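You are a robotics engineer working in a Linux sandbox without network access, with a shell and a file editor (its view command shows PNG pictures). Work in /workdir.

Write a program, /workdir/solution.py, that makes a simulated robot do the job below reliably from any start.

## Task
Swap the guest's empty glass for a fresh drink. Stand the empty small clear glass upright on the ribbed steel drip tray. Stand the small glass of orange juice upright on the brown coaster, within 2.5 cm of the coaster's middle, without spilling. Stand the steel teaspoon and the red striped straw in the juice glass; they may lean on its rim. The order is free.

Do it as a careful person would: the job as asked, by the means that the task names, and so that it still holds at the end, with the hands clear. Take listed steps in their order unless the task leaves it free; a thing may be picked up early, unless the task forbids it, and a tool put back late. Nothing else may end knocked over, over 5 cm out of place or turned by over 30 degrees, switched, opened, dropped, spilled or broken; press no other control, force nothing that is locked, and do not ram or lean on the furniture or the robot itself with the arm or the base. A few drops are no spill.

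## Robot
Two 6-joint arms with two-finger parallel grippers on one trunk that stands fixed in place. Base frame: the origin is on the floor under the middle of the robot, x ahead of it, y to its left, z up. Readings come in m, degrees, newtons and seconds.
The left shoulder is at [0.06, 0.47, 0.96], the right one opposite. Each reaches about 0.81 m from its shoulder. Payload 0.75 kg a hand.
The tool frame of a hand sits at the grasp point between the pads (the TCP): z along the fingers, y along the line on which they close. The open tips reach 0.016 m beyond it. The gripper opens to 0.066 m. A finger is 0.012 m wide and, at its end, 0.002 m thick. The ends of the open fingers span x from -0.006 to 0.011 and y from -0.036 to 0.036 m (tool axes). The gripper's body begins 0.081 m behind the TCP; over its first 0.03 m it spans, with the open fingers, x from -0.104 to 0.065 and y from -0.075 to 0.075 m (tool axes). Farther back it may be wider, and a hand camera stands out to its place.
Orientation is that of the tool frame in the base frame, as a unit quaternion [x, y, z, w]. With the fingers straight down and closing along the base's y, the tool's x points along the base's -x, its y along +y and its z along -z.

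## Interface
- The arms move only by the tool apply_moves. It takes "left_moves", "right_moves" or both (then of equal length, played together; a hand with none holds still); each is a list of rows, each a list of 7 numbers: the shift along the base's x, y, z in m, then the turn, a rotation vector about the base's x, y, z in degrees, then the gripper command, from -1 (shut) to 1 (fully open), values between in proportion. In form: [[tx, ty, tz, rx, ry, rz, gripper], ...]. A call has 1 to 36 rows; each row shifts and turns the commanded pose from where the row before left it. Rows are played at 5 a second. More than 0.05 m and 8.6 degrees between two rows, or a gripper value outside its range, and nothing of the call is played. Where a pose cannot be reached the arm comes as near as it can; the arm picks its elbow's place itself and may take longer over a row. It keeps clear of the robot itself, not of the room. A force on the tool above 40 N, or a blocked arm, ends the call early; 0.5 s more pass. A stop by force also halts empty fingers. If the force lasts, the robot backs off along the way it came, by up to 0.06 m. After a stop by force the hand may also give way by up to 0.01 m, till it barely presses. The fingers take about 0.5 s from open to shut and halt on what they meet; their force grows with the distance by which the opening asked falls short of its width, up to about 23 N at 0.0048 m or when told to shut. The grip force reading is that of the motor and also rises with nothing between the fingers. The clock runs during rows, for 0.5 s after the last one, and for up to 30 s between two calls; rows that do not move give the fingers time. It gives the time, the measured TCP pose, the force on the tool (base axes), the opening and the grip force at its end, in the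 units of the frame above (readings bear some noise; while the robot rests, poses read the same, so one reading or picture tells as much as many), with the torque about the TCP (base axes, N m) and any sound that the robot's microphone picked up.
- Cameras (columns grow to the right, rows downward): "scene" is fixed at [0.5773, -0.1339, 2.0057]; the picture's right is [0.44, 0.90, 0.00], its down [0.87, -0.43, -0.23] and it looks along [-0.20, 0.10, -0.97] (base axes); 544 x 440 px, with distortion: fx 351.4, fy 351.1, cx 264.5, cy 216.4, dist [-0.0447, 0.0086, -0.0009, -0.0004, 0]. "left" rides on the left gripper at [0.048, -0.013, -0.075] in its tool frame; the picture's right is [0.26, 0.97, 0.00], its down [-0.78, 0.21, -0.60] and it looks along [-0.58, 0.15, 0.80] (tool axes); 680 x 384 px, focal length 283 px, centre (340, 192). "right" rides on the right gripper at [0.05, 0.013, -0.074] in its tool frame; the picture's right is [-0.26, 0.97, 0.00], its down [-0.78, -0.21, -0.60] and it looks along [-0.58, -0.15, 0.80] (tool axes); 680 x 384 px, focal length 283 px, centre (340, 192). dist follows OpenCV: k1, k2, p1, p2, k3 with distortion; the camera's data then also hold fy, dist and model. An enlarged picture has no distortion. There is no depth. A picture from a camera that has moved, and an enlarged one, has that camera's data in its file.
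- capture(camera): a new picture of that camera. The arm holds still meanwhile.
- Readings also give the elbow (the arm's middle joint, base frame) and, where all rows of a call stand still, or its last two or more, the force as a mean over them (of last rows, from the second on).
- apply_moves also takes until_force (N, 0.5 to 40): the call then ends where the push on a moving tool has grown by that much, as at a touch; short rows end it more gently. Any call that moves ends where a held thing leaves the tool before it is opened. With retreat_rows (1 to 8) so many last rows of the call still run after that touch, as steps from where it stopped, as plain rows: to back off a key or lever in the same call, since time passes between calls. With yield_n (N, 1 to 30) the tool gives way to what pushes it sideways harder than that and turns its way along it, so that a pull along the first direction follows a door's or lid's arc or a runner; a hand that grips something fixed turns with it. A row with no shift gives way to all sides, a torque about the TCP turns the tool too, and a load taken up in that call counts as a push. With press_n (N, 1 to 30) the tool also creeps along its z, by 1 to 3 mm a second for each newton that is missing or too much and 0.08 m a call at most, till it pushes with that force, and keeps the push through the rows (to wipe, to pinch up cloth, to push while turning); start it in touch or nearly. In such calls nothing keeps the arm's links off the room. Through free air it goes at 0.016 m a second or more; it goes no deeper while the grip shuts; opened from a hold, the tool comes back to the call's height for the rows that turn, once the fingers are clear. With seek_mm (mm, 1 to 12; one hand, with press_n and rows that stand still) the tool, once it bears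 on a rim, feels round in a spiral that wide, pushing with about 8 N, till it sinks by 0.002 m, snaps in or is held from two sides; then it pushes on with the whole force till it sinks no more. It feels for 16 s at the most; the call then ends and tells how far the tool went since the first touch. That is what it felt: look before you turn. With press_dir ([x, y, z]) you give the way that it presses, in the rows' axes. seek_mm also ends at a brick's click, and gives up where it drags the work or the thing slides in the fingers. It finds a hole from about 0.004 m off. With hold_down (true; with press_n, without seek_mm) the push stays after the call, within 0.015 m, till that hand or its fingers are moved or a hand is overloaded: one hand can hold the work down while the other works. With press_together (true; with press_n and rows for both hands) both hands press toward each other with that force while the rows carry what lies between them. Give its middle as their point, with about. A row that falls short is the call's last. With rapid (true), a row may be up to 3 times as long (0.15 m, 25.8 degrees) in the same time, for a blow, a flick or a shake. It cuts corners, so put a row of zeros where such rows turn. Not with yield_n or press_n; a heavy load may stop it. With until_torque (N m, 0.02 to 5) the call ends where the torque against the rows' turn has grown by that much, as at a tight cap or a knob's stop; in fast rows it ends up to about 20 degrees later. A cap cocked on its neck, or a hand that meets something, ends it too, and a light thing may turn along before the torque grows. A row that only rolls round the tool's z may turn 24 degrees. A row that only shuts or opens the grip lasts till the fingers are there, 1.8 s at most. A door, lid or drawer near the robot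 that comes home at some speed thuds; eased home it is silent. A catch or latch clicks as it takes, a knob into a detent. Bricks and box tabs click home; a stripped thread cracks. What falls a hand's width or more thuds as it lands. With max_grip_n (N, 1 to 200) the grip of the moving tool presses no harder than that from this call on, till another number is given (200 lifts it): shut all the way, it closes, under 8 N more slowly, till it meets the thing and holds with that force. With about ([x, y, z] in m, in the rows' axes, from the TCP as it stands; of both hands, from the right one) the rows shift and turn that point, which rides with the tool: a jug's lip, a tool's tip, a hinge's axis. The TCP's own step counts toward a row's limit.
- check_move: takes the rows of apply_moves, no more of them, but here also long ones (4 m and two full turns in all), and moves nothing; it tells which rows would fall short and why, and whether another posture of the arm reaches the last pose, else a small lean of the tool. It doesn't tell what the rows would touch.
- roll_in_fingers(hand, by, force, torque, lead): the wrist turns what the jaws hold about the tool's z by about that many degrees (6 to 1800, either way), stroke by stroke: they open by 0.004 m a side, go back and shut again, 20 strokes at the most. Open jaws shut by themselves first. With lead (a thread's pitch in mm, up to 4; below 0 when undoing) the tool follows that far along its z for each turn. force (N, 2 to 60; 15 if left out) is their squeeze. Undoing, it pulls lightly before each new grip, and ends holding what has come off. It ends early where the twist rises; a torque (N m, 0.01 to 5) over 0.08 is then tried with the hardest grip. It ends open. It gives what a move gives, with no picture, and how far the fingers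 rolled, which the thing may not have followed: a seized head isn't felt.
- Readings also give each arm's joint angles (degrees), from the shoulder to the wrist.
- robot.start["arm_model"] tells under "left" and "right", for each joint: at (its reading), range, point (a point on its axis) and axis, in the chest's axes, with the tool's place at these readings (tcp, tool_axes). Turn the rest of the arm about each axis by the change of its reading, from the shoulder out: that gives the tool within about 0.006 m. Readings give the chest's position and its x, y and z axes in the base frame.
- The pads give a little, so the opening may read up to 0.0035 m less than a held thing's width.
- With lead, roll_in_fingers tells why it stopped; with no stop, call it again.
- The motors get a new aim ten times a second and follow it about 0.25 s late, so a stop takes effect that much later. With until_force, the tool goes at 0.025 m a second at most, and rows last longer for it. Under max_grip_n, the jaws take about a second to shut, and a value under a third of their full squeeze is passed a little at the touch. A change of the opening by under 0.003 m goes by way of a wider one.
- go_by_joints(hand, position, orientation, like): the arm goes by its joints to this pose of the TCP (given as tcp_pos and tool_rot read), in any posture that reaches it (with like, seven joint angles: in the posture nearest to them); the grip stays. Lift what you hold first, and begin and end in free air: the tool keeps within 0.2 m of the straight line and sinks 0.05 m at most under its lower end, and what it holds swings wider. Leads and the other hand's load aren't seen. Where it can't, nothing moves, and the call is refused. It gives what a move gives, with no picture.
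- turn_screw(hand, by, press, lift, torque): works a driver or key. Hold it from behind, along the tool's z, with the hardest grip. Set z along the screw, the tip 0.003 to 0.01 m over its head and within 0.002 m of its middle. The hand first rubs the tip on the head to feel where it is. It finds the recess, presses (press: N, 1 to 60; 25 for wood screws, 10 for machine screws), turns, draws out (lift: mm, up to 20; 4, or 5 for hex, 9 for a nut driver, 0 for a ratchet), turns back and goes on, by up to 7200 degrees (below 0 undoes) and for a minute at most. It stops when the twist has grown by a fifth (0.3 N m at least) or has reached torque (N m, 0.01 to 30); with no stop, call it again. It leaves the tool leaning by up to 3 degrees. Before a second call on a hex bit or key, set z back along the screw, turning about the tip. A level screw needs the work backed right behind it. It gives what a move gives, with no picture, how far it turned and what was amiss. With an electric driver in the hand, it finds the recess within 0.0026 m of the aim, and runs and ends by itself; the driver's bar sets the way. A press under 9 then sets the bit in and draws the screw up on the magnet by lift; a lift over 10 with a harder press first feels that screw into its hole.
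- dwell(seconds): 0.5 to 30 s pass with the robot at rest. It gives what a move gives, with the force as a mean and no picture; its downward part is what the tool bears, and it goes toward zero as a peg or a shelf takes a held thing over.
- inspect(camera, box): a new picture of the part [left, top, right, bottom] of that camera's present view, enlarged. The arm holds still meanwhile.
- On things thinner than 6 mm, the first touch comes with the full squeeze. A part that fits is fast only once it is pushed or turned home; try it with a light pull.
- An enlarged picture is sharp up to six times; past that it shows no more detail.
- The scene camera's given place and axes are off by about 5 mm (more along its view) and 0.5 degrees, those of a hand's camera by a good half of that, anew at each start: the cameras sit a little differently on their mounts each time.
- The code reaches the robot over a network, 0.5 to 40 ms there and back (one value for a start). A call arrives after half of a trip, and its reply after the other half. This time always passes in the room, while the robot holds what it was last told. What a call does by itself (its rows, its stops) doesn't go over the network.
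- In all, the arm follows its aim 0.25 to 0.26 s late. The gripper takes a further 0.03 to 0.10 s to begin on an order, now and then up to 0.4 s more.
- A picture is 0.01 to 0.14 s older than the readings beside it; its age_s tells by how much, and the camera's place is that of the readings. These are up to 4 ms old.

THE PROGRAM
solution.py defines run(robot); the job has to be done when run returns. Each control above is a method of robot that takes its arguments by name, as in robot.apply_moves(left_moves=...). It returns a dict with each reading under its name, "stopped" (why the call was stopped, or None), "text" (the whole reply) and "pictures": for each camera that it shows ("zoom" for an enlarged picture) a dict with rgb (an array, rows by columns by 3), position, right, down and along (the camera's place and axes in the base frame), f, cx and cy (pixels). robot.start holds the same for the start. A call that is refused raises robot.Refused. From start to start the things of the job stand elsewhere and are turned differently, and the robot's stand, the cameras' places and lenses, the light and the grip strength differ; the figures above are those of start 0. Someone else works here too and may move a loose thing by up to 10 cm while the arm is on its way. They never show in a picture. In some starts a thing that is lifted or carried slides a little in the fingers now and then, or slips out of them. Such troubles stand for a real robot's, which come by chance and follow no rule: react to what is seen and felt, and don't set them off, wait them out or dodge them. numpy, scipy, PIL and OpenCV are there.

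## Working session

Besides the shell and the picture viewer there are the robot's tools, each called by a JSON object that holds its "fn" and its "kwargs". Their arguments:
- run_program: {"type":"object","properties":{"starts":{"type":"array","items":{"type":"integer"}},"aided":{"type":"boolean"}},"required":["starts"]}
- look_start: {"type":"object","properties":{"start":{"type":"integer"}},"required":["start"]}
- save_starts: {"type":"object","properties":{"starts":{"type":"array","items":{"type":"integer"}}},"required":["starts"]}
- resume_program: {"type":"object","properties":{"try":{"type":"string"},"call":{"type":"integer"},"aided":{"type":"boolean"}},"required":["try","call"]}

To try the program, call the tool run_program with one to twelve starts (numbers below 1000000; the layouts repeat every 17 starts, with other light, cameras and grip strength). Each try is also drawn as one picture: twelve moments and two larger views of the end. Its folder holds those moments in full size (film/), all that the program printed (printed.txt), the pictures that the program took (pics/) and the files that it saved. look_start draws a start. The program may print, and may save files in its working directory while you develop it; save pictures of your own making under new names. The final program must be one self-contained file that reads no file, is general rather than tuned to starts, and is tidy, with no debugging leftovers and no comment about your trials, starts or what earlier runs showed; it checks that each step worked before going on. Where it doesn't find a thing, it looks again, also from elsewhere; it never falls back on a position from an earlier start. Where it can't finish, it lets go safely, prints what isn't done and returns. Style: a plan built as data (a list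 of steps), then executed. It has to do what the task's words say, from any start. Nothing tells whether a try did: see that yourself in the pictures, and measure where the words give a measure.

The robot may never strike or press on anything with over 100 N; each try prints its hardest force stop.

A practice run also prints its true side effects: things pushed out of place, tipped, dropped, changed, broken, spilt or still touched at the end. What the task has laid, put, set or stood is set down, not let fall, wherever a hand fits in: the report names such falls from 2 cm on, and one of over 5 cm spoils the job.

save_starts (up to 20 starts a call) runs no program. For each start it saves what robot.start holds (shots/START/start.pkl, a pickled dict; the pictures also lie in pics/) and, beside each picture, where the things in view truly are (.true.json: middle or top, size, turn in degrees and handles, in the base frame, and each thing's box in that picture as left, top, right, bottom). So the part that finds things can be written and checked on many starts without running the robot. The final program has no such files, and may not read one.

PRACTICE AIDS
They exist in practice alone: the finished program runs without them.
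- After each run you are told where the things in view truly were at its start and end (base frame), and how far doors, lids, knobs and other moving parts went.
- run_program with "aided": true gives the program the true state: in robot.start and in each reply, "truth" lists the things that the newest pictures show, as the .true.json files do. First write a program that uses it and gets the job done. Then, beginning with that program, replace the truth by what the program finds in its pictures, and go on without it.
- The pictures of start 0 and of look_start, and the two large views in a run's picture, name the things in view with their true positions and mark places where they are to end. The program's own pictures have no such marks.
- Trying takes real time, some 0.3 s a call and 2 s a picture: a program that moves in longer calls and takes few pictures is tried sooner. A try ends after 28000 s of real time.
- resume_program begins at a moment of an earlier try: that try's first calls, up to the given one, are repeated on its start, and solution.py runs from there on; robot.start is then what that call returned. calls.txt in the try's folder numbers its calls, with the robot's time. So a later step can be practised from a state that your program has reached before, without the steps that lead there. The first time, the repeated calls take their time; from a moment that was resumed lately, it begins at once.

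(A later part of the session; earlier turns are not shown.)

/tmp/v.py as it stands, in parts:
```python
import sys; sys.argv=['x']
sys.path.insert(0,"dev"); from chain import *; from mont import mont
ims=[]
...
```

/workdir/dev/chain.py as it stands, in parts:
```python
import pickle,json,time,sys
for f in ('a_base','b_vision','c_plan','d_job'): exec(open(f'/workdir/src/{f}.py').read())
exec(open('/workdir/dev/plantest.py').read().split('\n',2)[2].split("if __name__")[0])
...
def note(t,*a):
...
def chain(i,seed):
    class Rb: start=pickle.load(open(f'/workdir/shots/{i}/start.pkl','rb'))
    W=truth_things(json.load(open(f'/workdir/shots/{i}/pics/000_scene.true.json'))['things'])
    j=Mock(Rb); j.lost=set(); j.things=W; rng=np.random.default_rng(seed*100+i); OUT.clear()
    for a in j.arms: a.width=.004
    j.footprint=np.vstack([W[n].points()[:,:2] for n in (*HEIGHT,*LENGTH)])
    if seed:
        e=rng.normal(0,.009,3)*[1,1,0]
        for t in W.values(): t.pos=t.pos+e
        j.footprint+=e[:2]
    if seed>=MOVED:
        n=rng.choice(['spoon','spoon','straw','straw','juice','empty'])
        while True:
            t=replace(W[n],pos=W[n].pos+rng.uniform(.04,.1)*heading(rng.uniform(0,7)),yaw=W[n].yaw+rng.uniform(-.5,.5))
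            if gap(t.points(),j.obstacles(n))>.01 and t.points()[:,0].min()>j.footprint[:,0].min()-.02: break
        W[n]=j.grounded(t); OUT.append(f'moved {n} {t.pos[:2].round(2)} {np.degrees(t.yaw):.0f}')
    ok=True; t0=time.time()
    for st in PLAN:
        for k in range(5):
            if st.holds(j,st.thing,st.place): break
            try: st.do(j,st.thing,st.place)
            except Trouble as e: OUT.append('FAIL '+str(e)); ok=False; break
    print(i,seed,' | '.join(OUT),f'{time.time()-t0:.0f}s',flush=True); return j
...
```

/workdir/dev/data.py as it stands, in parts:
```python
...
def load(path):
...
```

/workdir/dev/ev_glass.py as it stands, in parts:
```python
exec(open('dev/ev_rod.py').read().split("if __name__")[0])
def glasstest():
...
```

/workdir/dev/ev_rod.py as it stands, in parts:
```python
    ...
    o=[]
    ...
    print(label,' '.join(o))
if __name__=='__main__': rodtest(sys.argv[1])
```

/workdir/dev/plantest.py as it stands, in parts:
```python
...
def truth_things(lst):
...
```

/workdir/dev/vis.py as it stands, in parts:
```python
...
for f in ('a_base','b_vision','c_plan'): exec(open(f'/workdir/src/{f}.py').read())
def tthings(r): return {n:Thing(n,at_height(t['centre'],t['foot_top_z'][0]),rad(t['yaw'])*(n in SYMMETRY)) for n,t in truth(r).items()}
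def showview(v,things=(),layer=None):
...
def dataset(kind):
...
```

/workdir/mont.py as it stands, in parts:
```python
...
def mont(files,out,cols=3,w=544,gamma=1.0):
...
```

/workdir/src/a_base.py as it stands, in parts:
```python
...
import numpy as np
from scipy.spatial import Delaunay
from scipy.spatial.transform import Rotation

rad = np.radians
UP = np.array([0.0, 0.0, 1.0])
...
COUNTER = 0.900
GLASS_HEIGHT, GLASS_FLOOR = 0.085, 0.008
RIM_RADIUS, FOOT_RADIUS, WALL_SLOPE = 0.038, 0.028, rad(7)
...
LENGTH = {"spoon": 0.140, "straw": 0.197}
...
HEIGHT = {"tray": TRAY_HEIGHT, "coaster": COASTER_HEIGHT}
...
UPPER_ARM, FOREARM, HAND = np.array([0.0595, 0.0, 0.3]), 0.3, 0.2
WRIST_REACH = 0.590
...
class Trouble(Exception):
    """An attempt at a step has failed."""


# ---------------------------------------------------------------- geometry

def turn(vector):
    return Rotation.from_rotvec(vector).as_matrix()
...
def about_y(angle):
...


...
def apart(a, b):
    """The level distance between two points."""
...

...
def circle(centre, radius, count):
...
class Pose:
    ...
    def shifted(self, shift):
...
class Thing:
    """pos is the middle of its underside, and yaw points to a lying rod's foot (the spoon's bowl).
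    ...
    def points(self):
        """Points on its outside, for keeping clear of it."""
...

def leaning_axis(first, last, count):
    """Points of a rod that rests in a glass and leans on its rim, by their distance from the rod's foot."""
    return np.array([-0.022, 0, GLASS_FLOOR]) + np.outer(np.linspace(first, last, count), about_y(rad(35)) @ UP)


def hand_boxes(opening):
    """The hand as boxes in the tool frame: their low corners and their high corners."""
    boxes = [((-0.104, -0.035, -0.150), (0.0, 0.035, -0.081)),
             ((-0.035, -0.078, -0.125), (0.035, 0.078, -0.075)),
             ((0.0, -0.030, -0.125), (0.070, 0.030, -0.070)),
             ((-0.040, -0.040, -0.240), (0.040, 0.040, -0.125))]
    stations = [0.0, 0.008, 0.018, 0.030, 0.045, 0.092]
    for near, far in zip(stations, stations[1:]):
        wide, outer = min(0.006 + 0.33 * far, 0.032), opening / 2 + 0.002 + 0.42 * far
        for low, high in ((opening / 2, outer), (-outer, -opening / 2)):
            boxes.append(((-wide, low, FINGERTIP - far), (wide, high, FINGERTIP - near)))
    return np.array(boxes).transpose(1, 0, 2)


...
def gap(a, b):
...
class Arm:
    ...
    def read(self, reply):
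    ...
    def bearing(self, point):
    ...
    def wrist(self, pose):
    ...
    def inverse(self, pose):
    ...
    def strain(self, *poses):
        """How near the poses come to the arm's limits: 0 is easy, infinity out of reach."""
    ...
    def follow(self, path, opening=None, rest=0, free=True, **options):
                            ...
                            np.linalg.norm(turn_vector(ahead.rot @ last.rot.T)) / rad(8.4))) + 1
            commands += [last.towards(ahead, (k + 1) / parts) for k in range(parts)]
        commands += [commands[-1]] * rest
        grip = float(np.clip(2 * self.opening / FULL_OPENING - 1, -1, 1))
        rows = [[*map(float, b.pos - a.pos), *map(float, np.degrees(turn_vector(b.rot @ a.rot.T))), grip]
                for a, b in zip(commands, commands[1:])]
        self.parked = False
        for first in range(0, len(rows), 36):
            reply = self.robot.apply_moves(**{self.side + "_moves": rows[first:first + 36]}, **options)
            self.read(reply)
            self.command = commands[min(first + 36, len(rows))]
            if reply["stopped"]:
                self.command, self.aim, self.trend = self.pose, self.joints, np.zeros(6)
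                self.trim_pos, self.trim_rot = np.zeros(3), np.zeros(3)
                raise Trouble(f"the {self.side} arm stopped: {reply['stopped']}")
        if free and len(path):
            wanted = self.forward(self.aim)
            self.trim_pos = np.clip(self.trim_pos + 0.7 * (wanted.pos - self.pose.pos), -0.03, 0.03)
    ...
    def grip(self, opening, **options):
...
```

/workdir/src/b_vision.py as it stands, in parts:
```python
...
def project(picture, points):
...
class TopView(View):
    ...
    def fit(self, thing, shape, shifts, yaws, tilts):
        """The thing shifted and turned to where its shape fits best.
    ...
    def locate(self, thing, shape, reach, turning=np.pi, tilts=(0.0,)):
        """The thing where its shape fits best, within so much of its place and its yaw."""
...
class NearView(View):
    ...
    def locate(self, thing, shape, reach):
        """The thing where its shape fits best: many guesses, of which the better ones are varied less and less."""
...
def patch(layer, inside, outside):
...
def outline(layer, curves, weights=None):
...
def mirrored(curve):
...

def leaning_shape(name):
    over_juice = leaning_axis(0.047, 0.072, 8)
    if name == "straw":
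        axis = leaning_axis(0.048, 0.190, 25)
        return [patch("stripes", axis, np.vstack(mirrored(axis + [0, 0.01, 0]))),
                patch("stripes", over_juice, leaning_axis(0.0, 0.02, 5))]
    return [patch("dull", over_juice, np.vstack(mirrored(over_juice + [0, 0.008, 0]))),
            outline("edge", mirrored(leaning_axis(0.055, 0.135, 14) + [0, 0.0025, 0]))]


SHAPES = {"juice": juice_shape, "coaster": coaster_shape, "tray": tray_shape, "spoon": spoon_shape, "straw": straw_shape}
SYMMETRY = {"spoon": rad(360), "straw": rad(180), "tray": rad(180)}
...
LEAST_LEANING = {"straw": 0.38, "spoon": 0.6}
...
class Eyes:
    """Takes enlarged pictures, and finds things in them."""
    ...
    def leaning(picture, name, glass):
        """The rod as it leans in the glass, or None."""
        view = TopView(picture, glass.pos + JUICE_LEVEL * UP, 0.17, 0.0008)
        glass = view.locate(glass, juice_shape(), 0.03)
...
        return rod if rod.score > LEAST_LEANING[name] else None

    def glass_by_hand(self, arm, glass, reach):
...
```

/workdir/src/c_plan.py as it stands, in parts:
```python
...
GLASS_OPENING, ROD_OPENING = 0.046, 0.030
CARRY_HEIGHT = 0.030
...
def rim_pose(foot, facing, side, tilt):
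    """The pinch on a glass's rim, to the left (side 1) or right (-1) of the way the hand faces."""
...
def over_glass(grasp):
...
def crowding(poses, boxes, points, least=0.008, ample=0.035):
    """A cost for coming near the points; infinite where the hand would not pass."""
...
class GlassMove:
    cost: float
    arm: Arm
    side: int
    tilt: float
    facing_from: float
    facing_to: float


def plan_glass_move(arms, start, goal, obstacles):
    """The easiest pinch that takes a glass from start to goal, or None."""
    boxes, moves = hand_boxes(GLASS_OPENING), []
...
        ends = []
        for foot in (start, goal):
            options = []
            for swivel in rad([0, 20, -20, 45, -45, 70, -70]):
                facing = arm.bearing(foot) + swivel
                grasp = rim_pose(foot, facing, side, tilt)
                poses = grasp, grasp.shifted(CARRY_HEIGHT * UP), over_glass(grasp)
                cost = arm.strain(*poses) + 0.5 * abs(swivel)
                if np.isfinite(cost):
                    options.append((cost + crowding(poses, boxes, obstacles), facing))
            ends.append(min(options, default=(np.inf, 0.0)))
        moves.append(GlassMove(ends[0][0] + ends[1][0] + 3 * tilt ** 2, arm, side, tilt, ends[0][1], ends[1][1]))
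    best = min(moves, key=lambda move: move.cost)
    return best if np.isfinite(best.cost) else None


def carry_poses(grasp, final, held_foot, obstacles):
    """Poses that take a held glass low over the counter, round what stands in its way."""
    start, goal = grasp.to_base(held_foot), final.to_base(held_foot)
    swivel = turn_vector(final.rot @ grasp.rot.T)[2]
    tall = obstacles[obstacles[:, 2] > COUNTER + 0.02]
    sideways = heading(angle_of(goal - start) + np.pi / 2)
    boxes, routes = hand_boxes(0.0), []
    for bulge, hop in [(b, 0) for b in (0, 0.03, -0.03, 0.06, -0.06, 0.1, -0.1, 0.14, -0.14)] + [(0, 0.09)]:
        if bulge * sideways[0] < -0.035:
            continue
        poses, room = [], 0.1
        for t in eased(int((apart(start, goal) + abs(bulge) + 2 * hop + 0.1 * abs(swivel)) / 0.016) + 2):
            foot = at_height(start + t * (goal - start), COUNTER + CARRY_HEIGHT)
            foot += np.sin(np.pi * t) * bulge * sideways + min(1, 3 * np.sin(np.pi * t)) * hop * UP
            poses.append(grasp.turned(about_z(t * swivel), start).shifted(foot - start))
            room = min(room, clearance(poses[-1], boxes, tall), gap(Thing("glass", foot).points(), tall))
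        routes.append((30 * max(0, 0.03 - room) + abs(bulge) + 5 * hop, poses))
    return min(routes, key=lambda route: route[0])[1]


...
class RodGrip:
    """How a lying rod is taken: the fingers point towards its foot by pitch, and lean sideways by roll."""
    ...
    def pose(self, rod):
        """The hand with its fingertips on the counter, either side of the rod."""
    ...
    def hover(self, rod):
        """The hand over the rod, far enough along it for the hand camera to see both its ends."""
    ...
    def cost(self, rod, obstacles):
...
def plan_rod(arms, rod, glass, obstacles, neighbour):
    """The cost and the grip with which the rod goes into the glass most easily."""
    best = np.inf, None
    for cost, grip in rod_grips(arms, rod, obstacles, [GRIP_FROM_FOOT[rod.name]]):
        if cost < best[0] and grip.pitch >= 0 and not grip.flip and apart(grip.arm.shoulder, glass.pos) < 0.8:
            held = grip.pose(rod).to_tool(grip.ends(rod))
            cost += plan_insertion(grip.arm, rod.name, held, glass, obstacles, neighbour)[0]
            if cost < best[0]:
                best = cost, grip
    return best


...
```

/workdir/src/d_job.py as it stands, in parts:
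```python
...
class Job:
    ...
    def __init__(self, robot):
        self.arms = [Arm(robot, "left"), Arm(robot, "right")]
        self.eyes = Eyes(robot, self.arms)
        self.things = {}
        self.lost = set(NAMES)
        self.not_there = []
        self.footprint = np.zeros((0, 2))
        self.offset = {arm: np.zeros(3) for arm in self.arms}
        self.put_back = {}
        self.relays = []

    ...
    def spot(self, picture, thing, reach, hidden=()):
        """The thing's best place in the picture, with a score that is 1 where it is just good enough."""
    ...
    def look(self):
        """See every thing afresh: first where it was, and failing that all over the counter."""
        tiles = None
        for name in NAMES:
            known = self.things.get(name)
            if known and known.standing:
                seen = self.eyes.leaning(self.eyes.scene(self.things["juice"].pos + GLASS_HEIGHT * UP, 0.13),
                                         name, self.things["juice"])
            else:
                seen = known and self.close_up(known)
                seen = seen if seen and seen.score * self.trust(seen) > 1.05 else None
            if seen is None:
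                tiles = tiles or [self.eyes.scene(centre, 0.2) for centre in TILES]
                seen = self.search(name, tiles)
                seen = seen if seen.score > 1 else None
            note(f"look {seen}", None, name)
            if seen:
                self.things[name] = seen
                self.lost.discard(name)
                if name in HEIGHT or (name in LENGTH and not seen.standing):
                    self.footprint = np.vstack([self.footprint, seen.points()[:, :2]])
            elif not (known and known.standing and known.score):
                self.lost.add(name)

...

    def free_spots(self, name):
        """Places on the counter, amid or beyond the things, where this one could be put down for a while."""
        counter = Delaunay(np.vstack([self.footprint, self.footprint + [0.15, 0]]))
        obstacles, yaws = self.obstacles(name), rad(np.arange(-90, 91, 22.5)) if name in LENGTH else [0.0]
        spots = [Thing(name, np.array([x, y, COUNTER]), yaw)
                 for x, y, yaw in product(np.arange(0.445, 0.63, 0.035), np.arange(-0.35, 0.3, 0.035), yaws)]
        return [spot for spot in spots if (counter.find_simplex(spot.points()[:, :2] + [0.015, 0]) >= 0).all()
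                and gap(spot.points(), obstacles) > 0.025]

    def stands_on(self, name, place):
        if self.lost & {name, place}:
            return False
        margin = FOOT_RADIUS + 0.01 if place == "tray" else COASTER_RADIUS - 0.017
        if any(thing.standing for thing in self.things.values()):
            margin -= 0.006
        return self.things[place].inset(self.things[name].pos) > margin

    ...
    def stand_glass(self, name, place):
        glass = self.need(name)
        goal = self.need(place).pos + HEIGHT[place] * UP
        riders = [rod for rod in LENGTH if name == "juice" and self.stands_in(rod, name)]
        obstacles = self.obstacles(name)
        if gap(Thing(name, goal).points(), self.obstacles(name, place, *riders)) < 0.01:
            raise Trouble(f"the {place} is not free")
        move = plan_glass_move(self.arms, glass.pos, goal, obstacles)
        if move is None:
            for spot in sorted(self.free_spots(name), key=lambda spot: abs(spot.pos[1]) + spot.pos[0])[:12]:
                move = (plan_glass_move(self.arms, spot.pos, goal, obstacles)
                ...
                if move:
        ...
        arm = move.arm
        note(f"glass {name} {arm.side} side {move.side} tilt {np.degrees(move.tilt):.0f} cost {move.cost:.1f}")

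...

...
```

View /tmp/a.png

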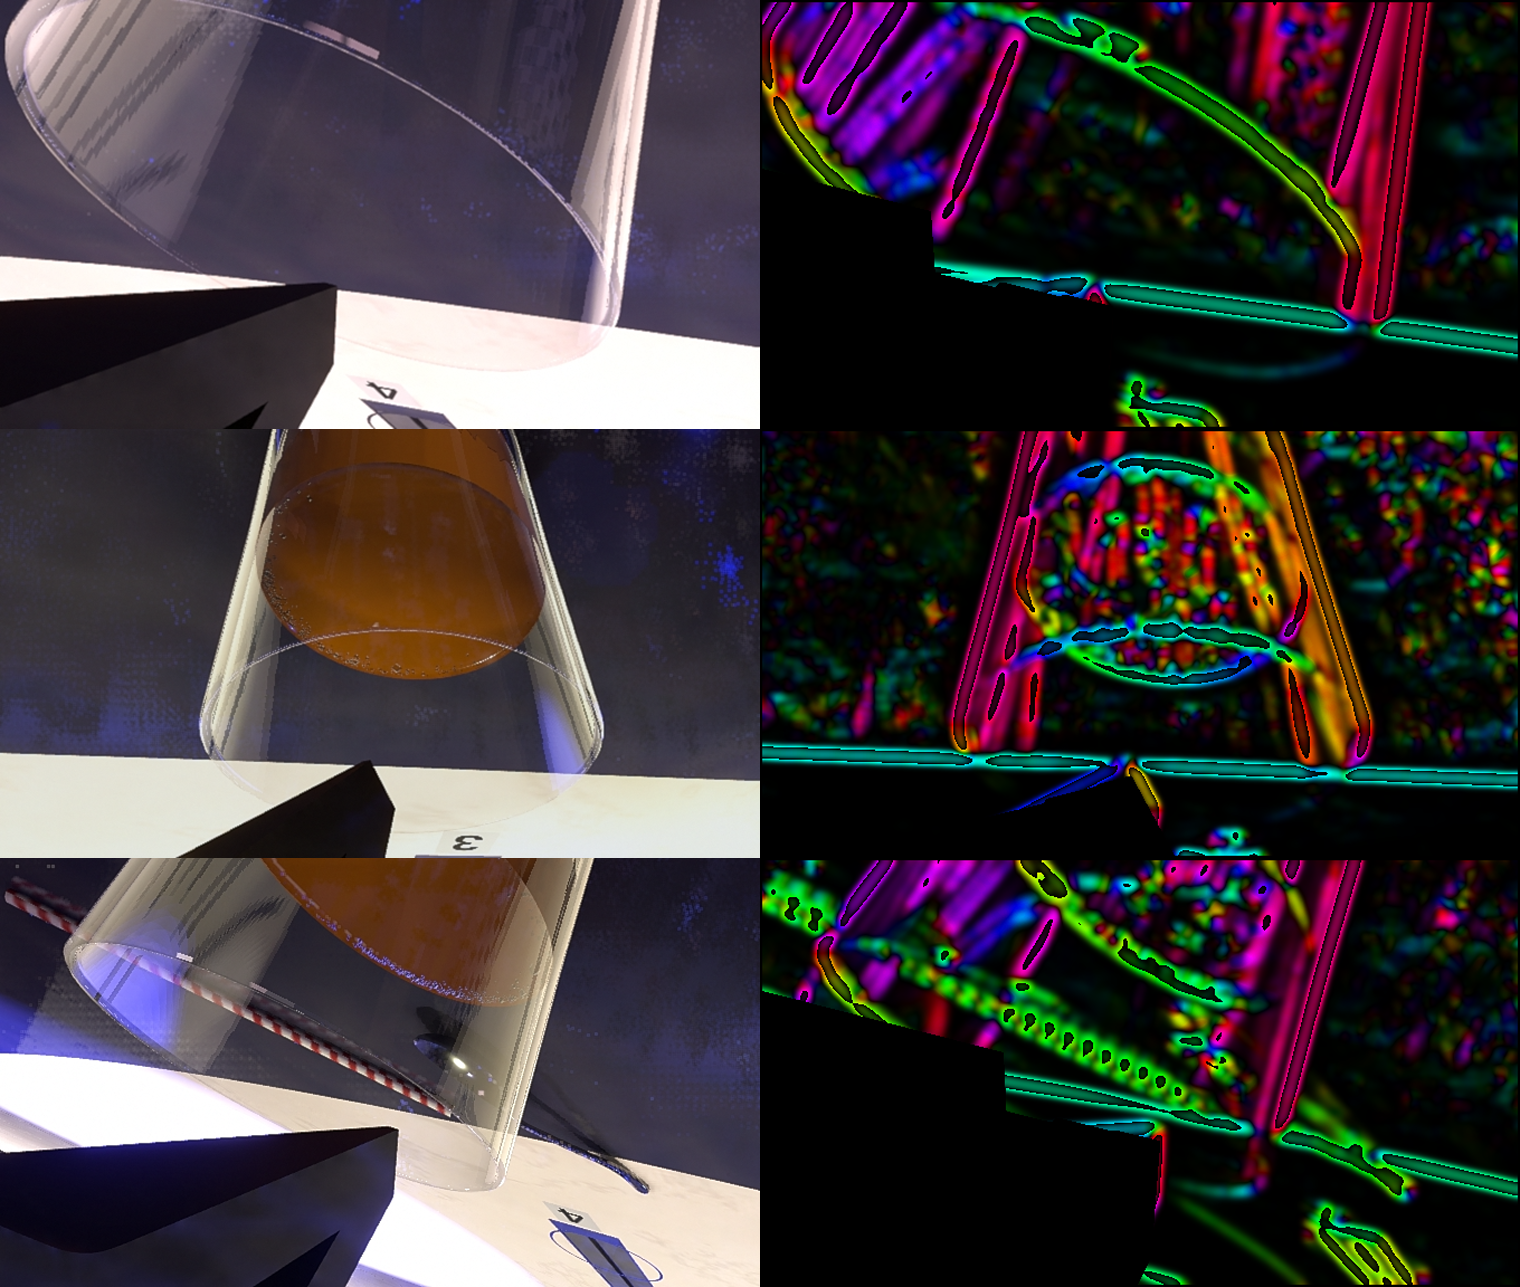

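```bash
cd /workdir; sed -i 's#sys.path.insert(0,"dev");#sys.path[:0]=["dev","."];#' /tmp/v.py; python3 /tmp/v.py && echo ok
```

```text
ok
```

View /tmp/a.png

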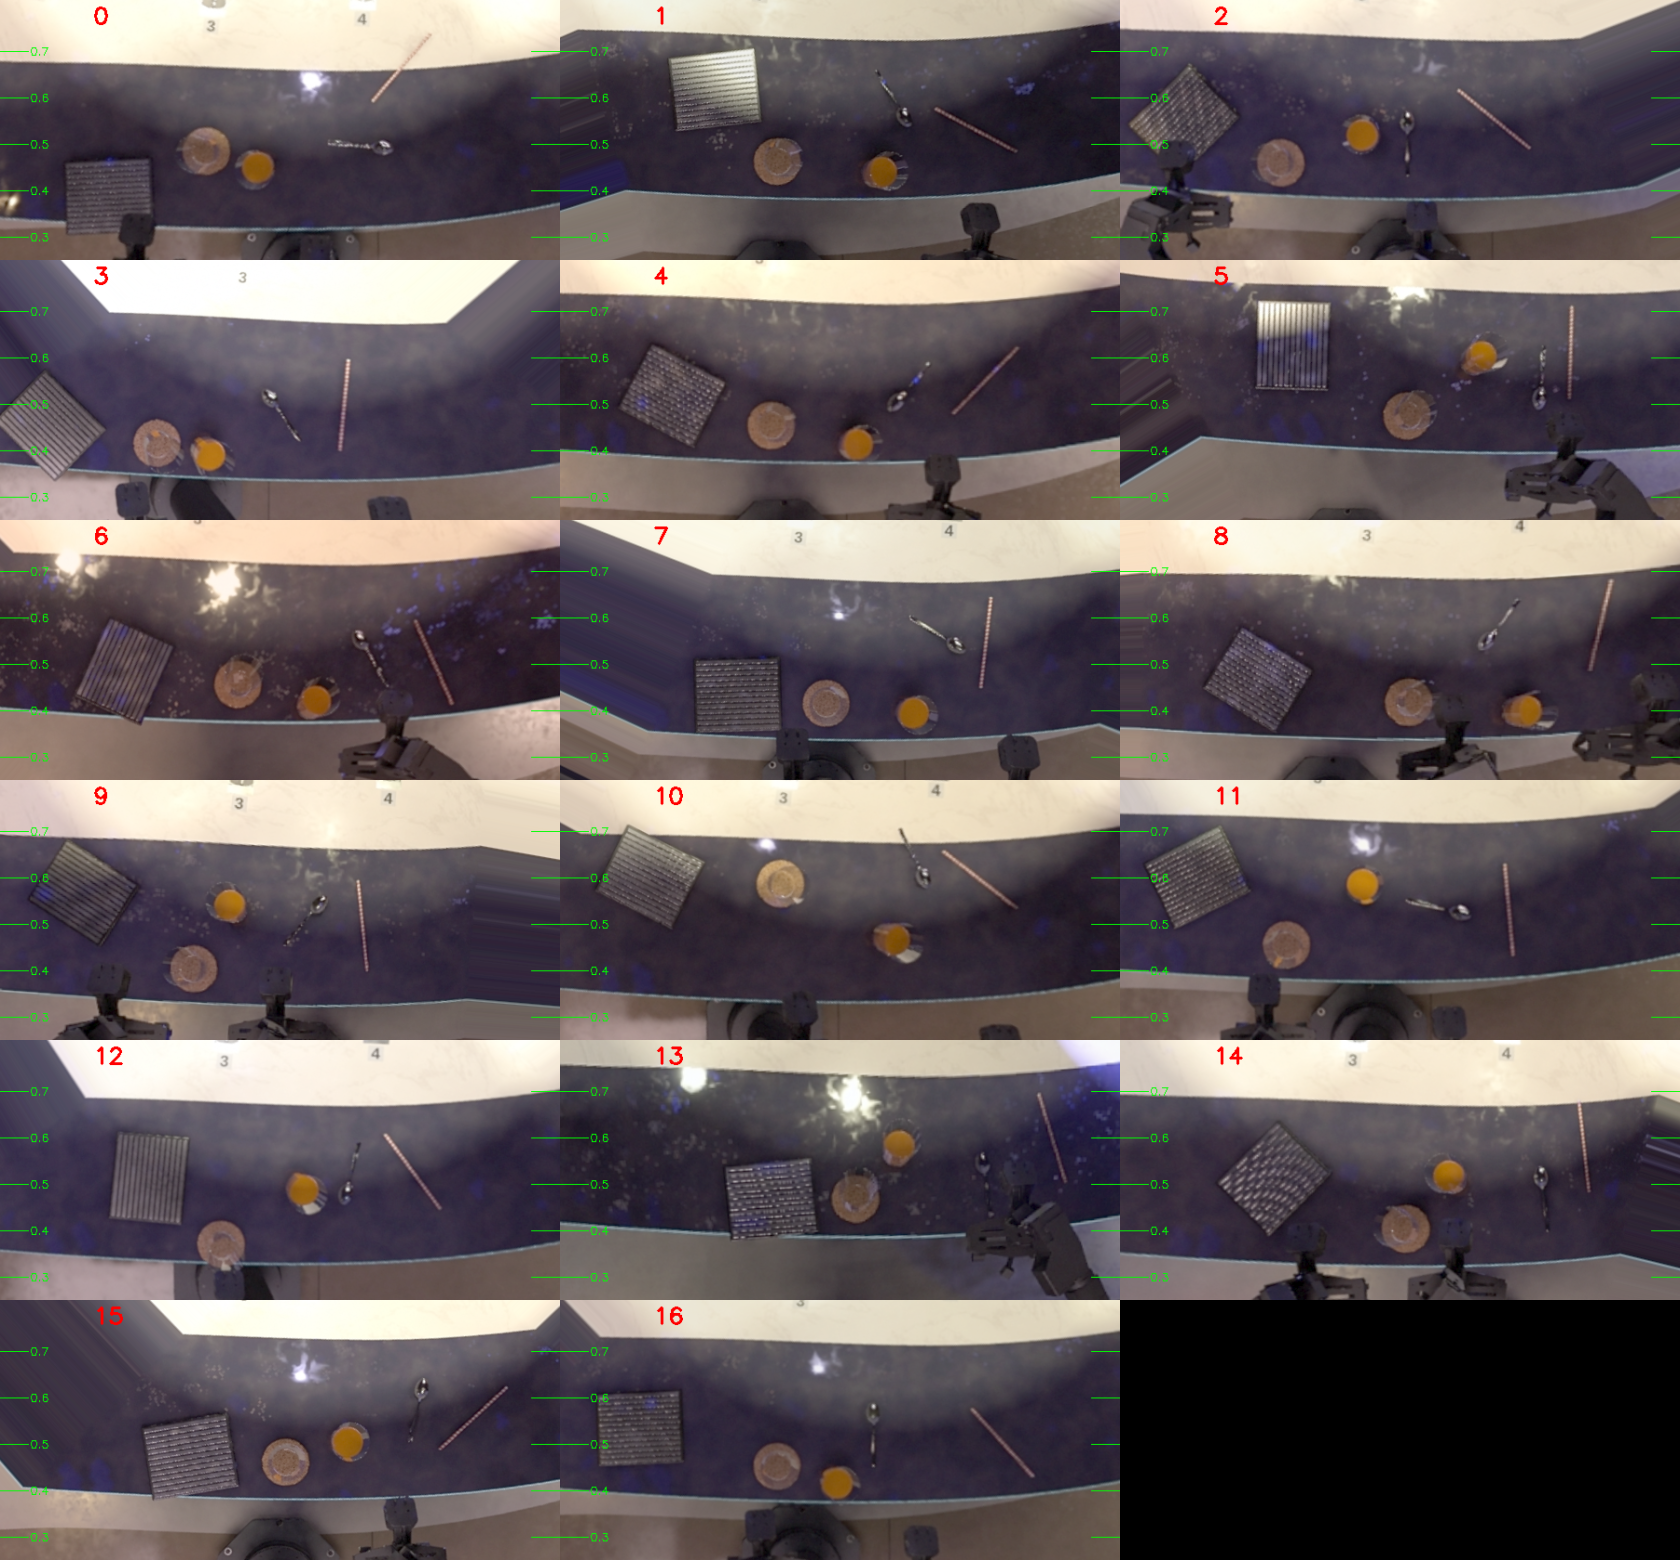

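```bash
cd /workdir; cat > dev/ed.py <<'E'
def edit(p):
    global s,path
    path='/workdir/src/'+p+'.py' if '/' not in p else p; s=open(path).read()
def rep(a,b):
    global s
    assert s.count(a)==1,(s.count(a),a); s=s.replace(a,b); open(path,'w').write(s)
def between(a,b,new):
    global s
    i=s.index(a); j=s.index(b,i); s=s[:i]+new+s[j:]; open(path,'w').write(s)
E
python3 - <<'E'
exec(open('/workdir/dev/ed.py').read())
edit('a_base'); rep('from scipy.spatial import Delaunay\n','')
edit('d_job')
rep('        self.footprint = np.zeros((0, 2))\n','        self.near_edge = np.inf\n')
rep('''                if name in HEIGHT or (name in LENGTH and not seen.standing):
                    self.footprint = np.vstack([self.footprint, seen.points()[:, :2]])
''','''                if name in ("coaster", "juice") or name in LENGTH and not self.relays:
                    self.near_edge = min(self.near_edge, seen.pos[0] - FOOT_RADIUS)
''')
between('    def free_spots','    def stands_on','''    def free_spots(self, name):
        """Places where the thing could be put down for a while, no nearer to the counter's edge than others were."""
        obstacles, yaws = self.obstacles(name), rad(np.arange(-90, 91, 22.5)) if name in LENGTH else [0.0]
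        spots = [Thing(name, np.array([x, y, COUNTER]), yaw)
                 for x, y, yaw in product(np.arange(0.445, 0.63, 0.035), np.arange(-0.35, 0.3, 0.035), yaws)]
        return [spot for spot in spots
                if spot.points()[:, 0].min() > self.near_edge - 0.005 and gap(spot.points(), obstacles) > 0.025]

''')
edit('c_plan')
rep(' and not grip.flip and apart(grip.arm.shoulder, glass.pos) < 0.8:',' and not grip.flip:')
rep('''    options = []
    for towards, spin''','''    if apart(arm.shoulder, glass.pos) > WRIST_REACH + HAND:
        return np.inf, None
    options = []
    for towards, spin''')
edit('/workdir/dev/chain.py')
rep("j.footprint=np.vstack([W[n].points()[:,:2] for n in (*HEIGHT,*LENGTH)])","j.near_edge=min(W[n].pos[0] for n in ('coaster','juice',*LENGTH))-FOOT_RADIUS")
rep("j.footprint+=e[:2]","j.near_edge+=e[0]")
rep("j.footprint[:,0].min()-.02","j.near_edge-.02")
E
python3 dev/chain.py 0 10,4; cat > /tmp/v.py <<'E'
import sys; sys.path[:0]=['dev']; from chain import *
j=chain(10,0)
W=truth_things(json.load(open(f'/workdir/shots/10/pics/000_scene.true.json'))['things']); rod=W['spoon']; print(rod)
obs=np.vstack([W['straw'].points()])
for arm in j.arms[1:]:
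  for flip in (0,1):
    for pitch in (-45,-35,-25,0,20):
      for roll in (-21,-14,0,14,21):
        for ff in (.077,):
          g=RodGrip(arm,'spoon',False,flip,rad(pitch),rad(roll),ff); a,b=g.pose(rod),g.hover(rod)
          sp=[WRIST_REACH-np.linalg.norm(arm.wrist(p)) for p in(a,b)]
          if min(sp)>-.01: print(flip,pitch,roll,np.round(sp,3),np.degrees(arm.inverse(a)).round(),arm.strain(a),arm.strain(b),g.cost(rod,obs))
E
python3 /tmp/v.py
```

```text
10 0 empty left side 1 tilt 36 cost 1.3 | juice left side 1 tilt 44 cost 4.0 | direct inf relayed 5.6 | spoon r flip True p-35  from 0.077 | laid [ 0.48 -0.03] -68 | spoon l p30  | ins 1.4 | direct inf relayed 2.5 | straw r p-25  from 0.108 | laid [ 0.44 -0.07] -90 | straw l p30  | ins 0.6 9s
4 0 empty left side 1 tilt 10 cost 0.1 | juice left side 1 tilt 28 cost 0.9 | direct inf relayed 4.3 | spoon r p-35 roll -7 from 0.077 | laid [ 0.44 -0.07] -68 | spoon l p30  | ins 0.3 | straw r p20  | ins 2.0 8s
10 0 empty left side 1 tilt 36 cost 1.3 | juice left side 1 tilt 44 cost 4.0 | direct inf relayed 5.6 | spoon r flip True p-35  from 0.077 | laid [ 0.48 -0.03] -68 | spoon l p30  | ins 1.4 | direct inf relayed 2.5 | straw r p-25  from 0.108 | laid [ 0.44 -0.07] -90 | straw l p30  | ins 0.6 10s
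Thing(name='spoon', pos=array([ 0.64 , -0.144,  0.9  ]), yaw=np.float64(-2.7401669256310974), standing=False, score=0.0)
0 -45 -21 [0.065 0.063] [ 25.  40.  71.  32.  26. 168.] 1.048070172255122 inf inf
0 -45 -14 [0.063 0.06 ] [ 27.  39.  70.  17.  25. 178.] inf inf inf
0 -45 0 [0.058 0.054] [  31.   40.   68.  -12.   27. -163.] 0.5890696011878125 0.7247497747582458 1.650025187360373
0 -45 14 [0.053 0.047] [  35.   42.   66.  -35.   33. -151.] 0.21857109061572666 0.17579001054587406 4.129097217127598
0 -45 21 [0.05  0.044] [  37.   43.   65.  -44.   37. -148.] 0.19476653151617218 0.16762080363044077 7.836856050415224
0 -35 -21 [0.033 0.018] [ 24.  45.  57.  24.  43. 175.] inf inf inf
0 -35 -14 [0.031 0.015] [  26.   44.   57.   14.   44. -179.] inf inf inf
0 -35 0 [0.026 0.009] [  31.   45.   54.   -6.   46. -169.] inf inf inf
0 -35 14 [0.02  0.002] [  35.   47.   51.  -24.   51. -163.] 1.5897698758285503 4.4783596820875395 8.02334490485536
0 -35 21 [ 0.017 -0.002] [  37.   49.   49.  -32.   54. -160.] 1.8330581353260997 inf inf
1 -45 -21 [0.065 0.128] [ 25.  40.  71.  32.  26. -12.] 0.6145730909746324 1.0782173652792488 9.498103542509703
1 -45 -14 [0.063 0.128] [27. 39. 70. 17. 25. -2.] 0.5880548851026883 inf inf
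1 -45 0 [0.058 0.125] [ 31.  40.  68. -12.  27.  17.] 0.4111367580988264 0.8165805570178362 2.2418559696199636
1 -45 14 [0.053 0.118] [ 35.  42.  66. -35.  33.  29.] 0.21857109061572666 0.44654602584699554 4.857072152358867
1 -45 21 [0.05  0.113] [ 37.  43.  65. -44.  37.  32.] 0.19476653151617218 0.33795301171383174 8.480042530612884
1 -35 -21 [0.033 0.094] [24. 45. 57. 24. 43. -5.] 0.1803435282777261 0.08404894002704029 8.194318089106533
1 -35 -14 [0.031 0.092] [26. 44. 57. 14. 44.  1.] 0.22610162246491824 0.04142084907225235 4.271086845232739
1 -35 0 [0.026 0.087] [31. 45. 54. -6. 46. 11.] 0.49288858182106765 0.0065121555775931265 1.5526230906791447
1 -35 14 [0.02  0.081] [ 35.  47.  51. -24.  51.  17.] 1.068649096303582 0.06956442465288726 5.113634319071403
1 -35 21 [0.017 0.077] [ 37.  49.  49. -32.  54.  20.] 1.4807909077885737 0.11799876050743359 9.257339522943575
1 -25 -21 [-0.002  0.055] [23. 54. 36. 21. 65.  0.] inf 0.04894963691318078 inf
1 -25 -14 [-0.004  0.052] [26. 55. 34. 13. 66.  3.] inf 0.017652795477284895 inf
1 -25 0 [-0.009  0.046] [30. 57. 28. -3. 70.  8.] inf 0.0015249796715166232 inf
```

```bash
cd /workdir; python3 - <<'E'
exec(open('/workdir/dev/ed.py').read())
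edit('c_plan')
between('def plan_glass_move','def carry_poses','''def pinches(arms, foot, obstacles):
    """For each arm, side and tilt: the cost of pinching a glass that stands there, and the way to face it."""
    boxes, found = hand_boxes(GLASS_OPENING), {}
    for arm, side, tilt in product(arms, (1, -1), rad([10, 20, 28, 36, 44])):
        best = np.inf, 0.0
        for swivel in rad([0, 20, -20, 45, -45, 70, -70]):
            facing = arm.bearing(foot) + swivel
            grasp = rim_pose(foot, facing, side, tilt)
            poses = grasp, grasp.shifted(CARRY_HEIGHT * UP), over_glass(grasp)
            cost = arm.strain(*poses) + 0.5 * abs(swivel) + 1.5 * tilt ** 2
            if cost < best[0]:
                best = min(best, (cost + crowding(poses, boxes, obstacles), facing))
        found[arm, side, tilt] = best
    return found


def plan_glass_move(arms, start, goal, obstacles, spots):
    """The easiest move that takes a glass to the goal, or to a spot from which another move does."""
    def move(first, second, end):
        return min((GlassMove(first[way][0] + second[way][0], *way, first[way][1], second[way][1], end) for way in first),
                   key=lambda option: option.cost)

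    at_start, at_goal = pinches(arms, start, obstacles), pinches(arms, goal, obstacles)
    best = move(at_start, at_goal, goal)
    if best.cost > 3:
        for spot in sorted(spots, key=lambda spot: abs(spot.pos[1]) + spot.pos[0])[:12]:
            at_spot = pinches(arms, spot.pos, obstacles)
            first = move(at_start, at_spot, spot.pos)
            first.cost += move(at_spot, at_goal, goal).cost + 1
            best = min(best, first, key=lambda option: option.cost)
    return best


''')
rep('    facing_to: float\n','    facing_to: float\n    goal: np.ndarray\n')
edit('d_job')
between('        move = plan_glass_move(self.arms, glass.pos, goal, obstacles)','        note(f"glass','''        move = plan_glass_move(self.arms, glass.pos, goal, obstacles, self.free_spots(name))
        if move.cost == np.inf:
            raise Trouble(f"no arm can take the {name} to the {place}")
        arm, goal = move.arm, move.goal
''')
E
export OMP_NUM_THREADS=1; python3 dev/chain.py 0 10; (timeout 560 python3 dev/chain.py 10,11,12 >/tmp/o1 & timeout 560 python3 dev/chain.py 13,14,1 > /tmp/o2; wait); cat /tmp/o1 /tmp/o2 | wc -l; cat /tmp/o1 /tmp/o2 | grep -E "FAIL|HOVER|relayed ([6-9]|[1-9][0-9])\.|cost [4-9]|ins [4-9]"
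```

```text
10 0 empty left side 1 tilt 36 cost 1.3 | juice right side 1 tilt 36 cost 3.8 | juice left side 1 tilt 36 cost 1.4 | direct inf relayed 5.6 | spoon r flip True p-35  from 0.077 | laid [ 0.48 -0.03] -68 | spoon l p30  | ins 1.4 | direct inf relayed 2.5 | straw r p-25  from 0.108 | laid [ 0.44 -0.07] -90 | straw l p30  | ins 0.6 10s
102
8 10 moved spoon [ 0.66 -0.24] 134 | empty left side 1 tilt 28 cost 0.8 | juice right side 1 tilt 20 cost 0.6 | direct inf relayed 8.5 | spoon r p-35 roll -14 from 0.077 | laid [ 0.55 -0.28] 90 | spoon r p20  | ins 0.6 | straw r p10  | ins 0.5 10s
10 10 moved spoon [ 0.69 -0.1 ] -149 | empty left side 1 tilt 28 cost 0.9 | juice left side -1 tilt 44 cost 2.7 | direct inf relayed inf None | FAIL no arm can take the spoon to the juice | direct inf relayed 2.0 | straw r p-25  from 0.134 | laid [ 0.44 -0.07] -90 | straw l p30  | ins 0.4 9s
13 10 moved empty [ 0.56 -0.03] -116 | FAIL no arm can take the empty to the tray | juice right side 1 tilt 28 cost 1.0 | spoon r p20  | ins 0.6 | straw r p20  | ins 0.5 3s
4 11 moved spoon [ 0.6  -0.12] 114 | empty left side 1 tilt 10 cost 0.1 | juice left side 1 tilt 28 cost 0.9 | direct 15.8 relayed 16.5 | spoon r p10 roll -21 | ins 6.7 | straw r p30  | ins 1.4 11s
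10 11 moved empty [0.68 0.18] -100 | empty left side 1 tilt 44 cost 3.7 | juice left side 1 tilt 44 cost 4.1 | direct inf relayed 7.1 | spoon r flip True p-35  from 0.077 | laid [ 0.48 -0.03] -68 | spoon l p30  | ins 1.3 | direct inf relayed 4.3 | straw r p-35  from 0.134 | laid [ 0.48 -0.07] -90 | straw l p30 roll 7 | ins 0.6 9s
0 12 moved straw [ 0.64 -0.25] 128 | empty left side 1 tilt 20 cost 0.4 | juice left side 1 tilt 28 cost 1.0 | direct inf relayed 4.9 | spoon r p-15  from 0.095 | laid [ 0.48 -0.21] 68 | direct 4.6 relayed 4.6 | spoon r p30  | ins 4.1 | direct 6.0 relayed 7.9 | straw r p30 roll 14 | ins 2.1 17s
2 12 moved spoon [ 0.56 -0.02] 19 | empty left side -1 tilt 10 cost 0.1 | juice left side -1 tilt 28 cost 0.9 | direct inf relayed 7.0 | spoon r p30  from 0.095 | laid [0.51 0.  ] 0 | spoon l p30 roll -7 | ins 0.2 | direct inf relayed 1.7 | straw r p-25  from 0.108 | laid [ 0.44 -0.07] 90 | straw l p30  | ins 0.1 12s
4 12 moved spoon [ 0.52 -0.05] 114 | empty left side 1 tilt 10 cost 0.1 | juice left side 1 tilt 28 cost 0.9 | direct 8.8 relayed 11.0 | spoon r p30 roll -14 | ins 4.5 | straw r p30  | ins 2.1 10s
10 12 moved empty [0.51 0.17] -83 | empty left side -1 tilt 20 cost 0.4 | juice right side -1 tilt 44 cost 5.3 | juice left side 1 tilt 44 cost 2.0 | direct inf relayed 6.1 | spoon r flip True p-35  from 0.077 | laid [ 0.48 -0.03] -68 | spoon l p30  | ins 1.4 | direct inf relayed 6.4 | straw r p-35  from 0.134 | laid [ 0.48 -0.07] -90 | straw l p30 roll 7 | ins 0.9 12s
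1 13 moved spoon [ 0.65 -0.11] -132 | empty left side -1 tilt 28 cost 0.9 | juice left side -1 tilt 44 cost 2.4 | direct inf relayed 7.9 | spoon r flip True p-35 roll 7 from 0.077 | laid [ 0.44 -0.07] -68 | spoon l p30  | ins 0.3 | straw r p10  | ins 2.0 6s
10 13 moved juice [ 0.56 -0.06] 42 | empty left side 1 tilt 28 cost 1.1 | juice right side 1 tilt 36 cost 4.2 | juice left side 1 tilt 36 cost 1.4 | direct inf relayed 5.8 | spoon r flip True p-35  from 0.077 | laid [ 0.48 -0.03] -68 | spoon l p30  | ins 1.6 | direct inf relayed 2.6 | straw r p-25  from 0.108 | laid [ 0.44 -0.07] -90 | straw l p30  | ins 0.8 10s
15 13 moved empty [ 0.55 -0.03] -109 | empty left side 1 tilt 44 cost 6.1 | juice right side 1 tilt 36 cost 1.8 | spoon r p10  | ins 1.7 | straw r p10  | ins 0.9 4s
0 14 moved juice [ 0.48 -0.  ] -79 | empty left side 1 tilt 10 cost 0.3 | juice left side -1 tilt 36 cost 1.4 | direct inf relayed 3.5 | spoon r p-25  from 0.095 | laid [ 0.44 -0.07] -90 | spoon l p30 roll 7 | ins 0.2 | direct 6.0 relayed 8.8 | straw r p30 roll 7 | ins 2.6 13s
9 14 moved spoon [ 0.59 -0.05] -57 | empty left side 1 tilt 10 cost 0.1 | juice left side 1 tilt 28 cost 0.9 | direct inf relayed inf None | FAIL no arm can take the spoon to the juice | straw r p20  | ins 1.7 7s
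15 14 moved empty [ 0.57 -0.01] -84 | empty left side 1 tilt 44 cost 6.0 | juice right side 1 tilt 36 cost 1.3 | spoon r p10  | ins 1.3 | straw r p20  | ins 0.7 3s
```

```bash
cd /workdir; python3 - <<'E'
exec(open('/workdir/dev/ed.py').read())
edit('a_base')
between('def leaning_axis','def hand_boxes','''def leaning_axis(first, last, count, foot=-0.022):
    """Points of a rod that rests in a glass and leans on its rim, by their distance from the rod's foot."""
    lean = np.arctan2(RIM_RADIUS - 0.005 - foot, GLASS_HEIGHT - GLASS_FLOOR)
    return np.array([foot, 0, GLASS_FLOOR]) + np.outer(np.linspace(first, last, count), about_y(lean) @ UP)


''')
rep('''    """An attempt at a step has failed."""
''','''    """An attempt at a step has failed."""


class Blocked(Trouble):
    """A step cannot be begun as things stand."""
''')
rep('''            reply = self.robot.apply_moves(**{self.side + "_moves": rows[first:first + 36]}, **options)
''','''            try:
                reply = self.robot.apply_moves(**{self.side + "_moves": rows[first:first + 36]})
            except self.robot.Refused as refusal:
                raise Trouble(f"the {self.side} arm refused a move: {refusal}") from refusal
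''')
edit('b_vision')
between('def leaning_shape','SHAPES =','''def leaning_shape(name, foot):
    over_juice = leaning_axis(0.047, 0.072, 8, foot)
    if name == "straw":
        axis = leaning_axis(0.048, 0.190, 25, foot)
        return [patch("stripes", axis, np.vstack(mirrored(axis + [0, 0.01, 0]))),
                patch("stripes", over_juice, leaning_axis(0.0, 0.02, 5, foot))]
    return [patch("dull", over_juice, np.vstack(mirrored(over_juice + [0, 0.008, 0]))),
            outline("edge", mirrored(leaning_axis(0.055, 0.135, 14, foot) + [0, 0.0025, 0]))]


''')
rep('''        rod = view.locate(Thing(name, glass.pos, standing=True), leaning_shape(name), 0.008)
        return rod if rod.score > LEAST_LEANING[name] else None
''','''        rod = max((view.locate(Thing(name, glass.pos, standing=True), leaning_shape(name, foot), 0.008)
                   for foot in (-0.022, -0.011, 0.0, 0.011)), key=lambda fit: fit.score)
        return replace(rod, score=rod.score / LEAST_LEANING[name])
''')
rep('"""The rod as it leans in the glass, or None."""','"""The rod\'s best fit as it would lean in the glass, with a score that is 1 where it is just good enough."""')
E
grep -n "options" src/*.py | grep -v "options = \|options.append\|sorted(options"; cat > dev/ev_lean.py <<'E'
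exec(open('dev/ev_rod.py').read().split("if __name__")[0])
import collections
R=collections.defaultdict(list); bad=[]
L=dataset('lean'); seen=set()
for s in L+[s for s in dataset('close') if s['thing']['name']=='juice']:
    g=Thing('juice',s['glass'] if 'glass' in s else s['found']['pos'])
    for n in LENGTH:
        t=s['truth'][n]; st=t['foot_top_z'][1]>.97
        f=Eyes.leaning(s['pic'],n,g); R[n,st].append(round(f.score*100))
        if (st and f.score<1.2) or (not st and f.score>.8): bad.append((s,n,st,f))
for k in sorted(R): print(k,sorted(R[k]))
ims=[]
for s,n,st,f in bad:
    im=bgr(s['pic'],.6)
    for u,v in project(s['pic'],f.points()): cv2.circle(im,(int(u),int(v)),2,(0,255,0),-1)
    cv2.putText(im,f"{s['run'][-2:]}/{s['i']} {n} {st} {f.score:.2f}",(5,25),0,.8,(255,255,255),2); ims.append(im)
if ims: mont(ims[:12],'/tmp/a.png',4,380)
E
python3 dev/ev_lean.py
```

```text
src/a_base.py:269:    def follow(self, path, opening=None, rest=0, free=True, **options):
src/a_base.py:315:    def line(self, pose, speed=0.12, **options):
src/a_base.py:316:        self.follow(self.line_path(self.forward(self.aim), pose, speed), **options)
src/a_base.py:324:    def grip(self, opening, **options):
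src/a_base.py:325:        self.follow([], opening=opening, rest=2, **options)
src/d_job.py:130:    def travel(self, arm, goal, load=(), speed=0.3, **options):
src/d_job.py:148:        arm.follow(max(routes, key=lambda route: route[0])[1], **options)
('spoon', False) [39, 44, 46, 53, 56, 57, 61, 74, 77, 81, 100, 104, 125, 127, 127, 128, 131, 139, 141, 141, 143, 148, 148, 148, 149, 188]
('spoon', True) [141, 142, 142, 142, 146, 153, 153, 156, 156, 157, 158, 158, 158, 158, 159, 159, 162, 162, 162, 163, 165, 166, 167, 167, 167, 167, 172, 172, 175, 177, 177, 177, 177, 180, 183, 184, 191]
('straw', False) [8, 9, 10, 11, 15, 17, 20, 21, 27, 38, 44, 46, 46, 47, 49, 53, 54, 54, 54, 55, 60, 60, 71, 74, 74, 79, 80, 81, 85, 85, 88, 89, 90, 104, 107, 108, 109, 112, 124, 133, 145]
('straw', True) [52, 54, 98, 100, 190, 191, 232, 232, 243, 243, 249, 249, 250, 250, 251, 252, 257, 257, 260, 260, 261, 261]
```

```bash
cd /workdir; sed -i 's/if (st and f.score<1.2) or (not st and f.score>.8)/if (st and f.score<1.2) or (not st and f.score>(1.2 if n=="straw" else 1.3))/; s/ims\[:12\]/ims[:16]/' dev/ev_lean.py; python3 dev/ev_lean.py >/dev/null
```

```text
(no output)
```

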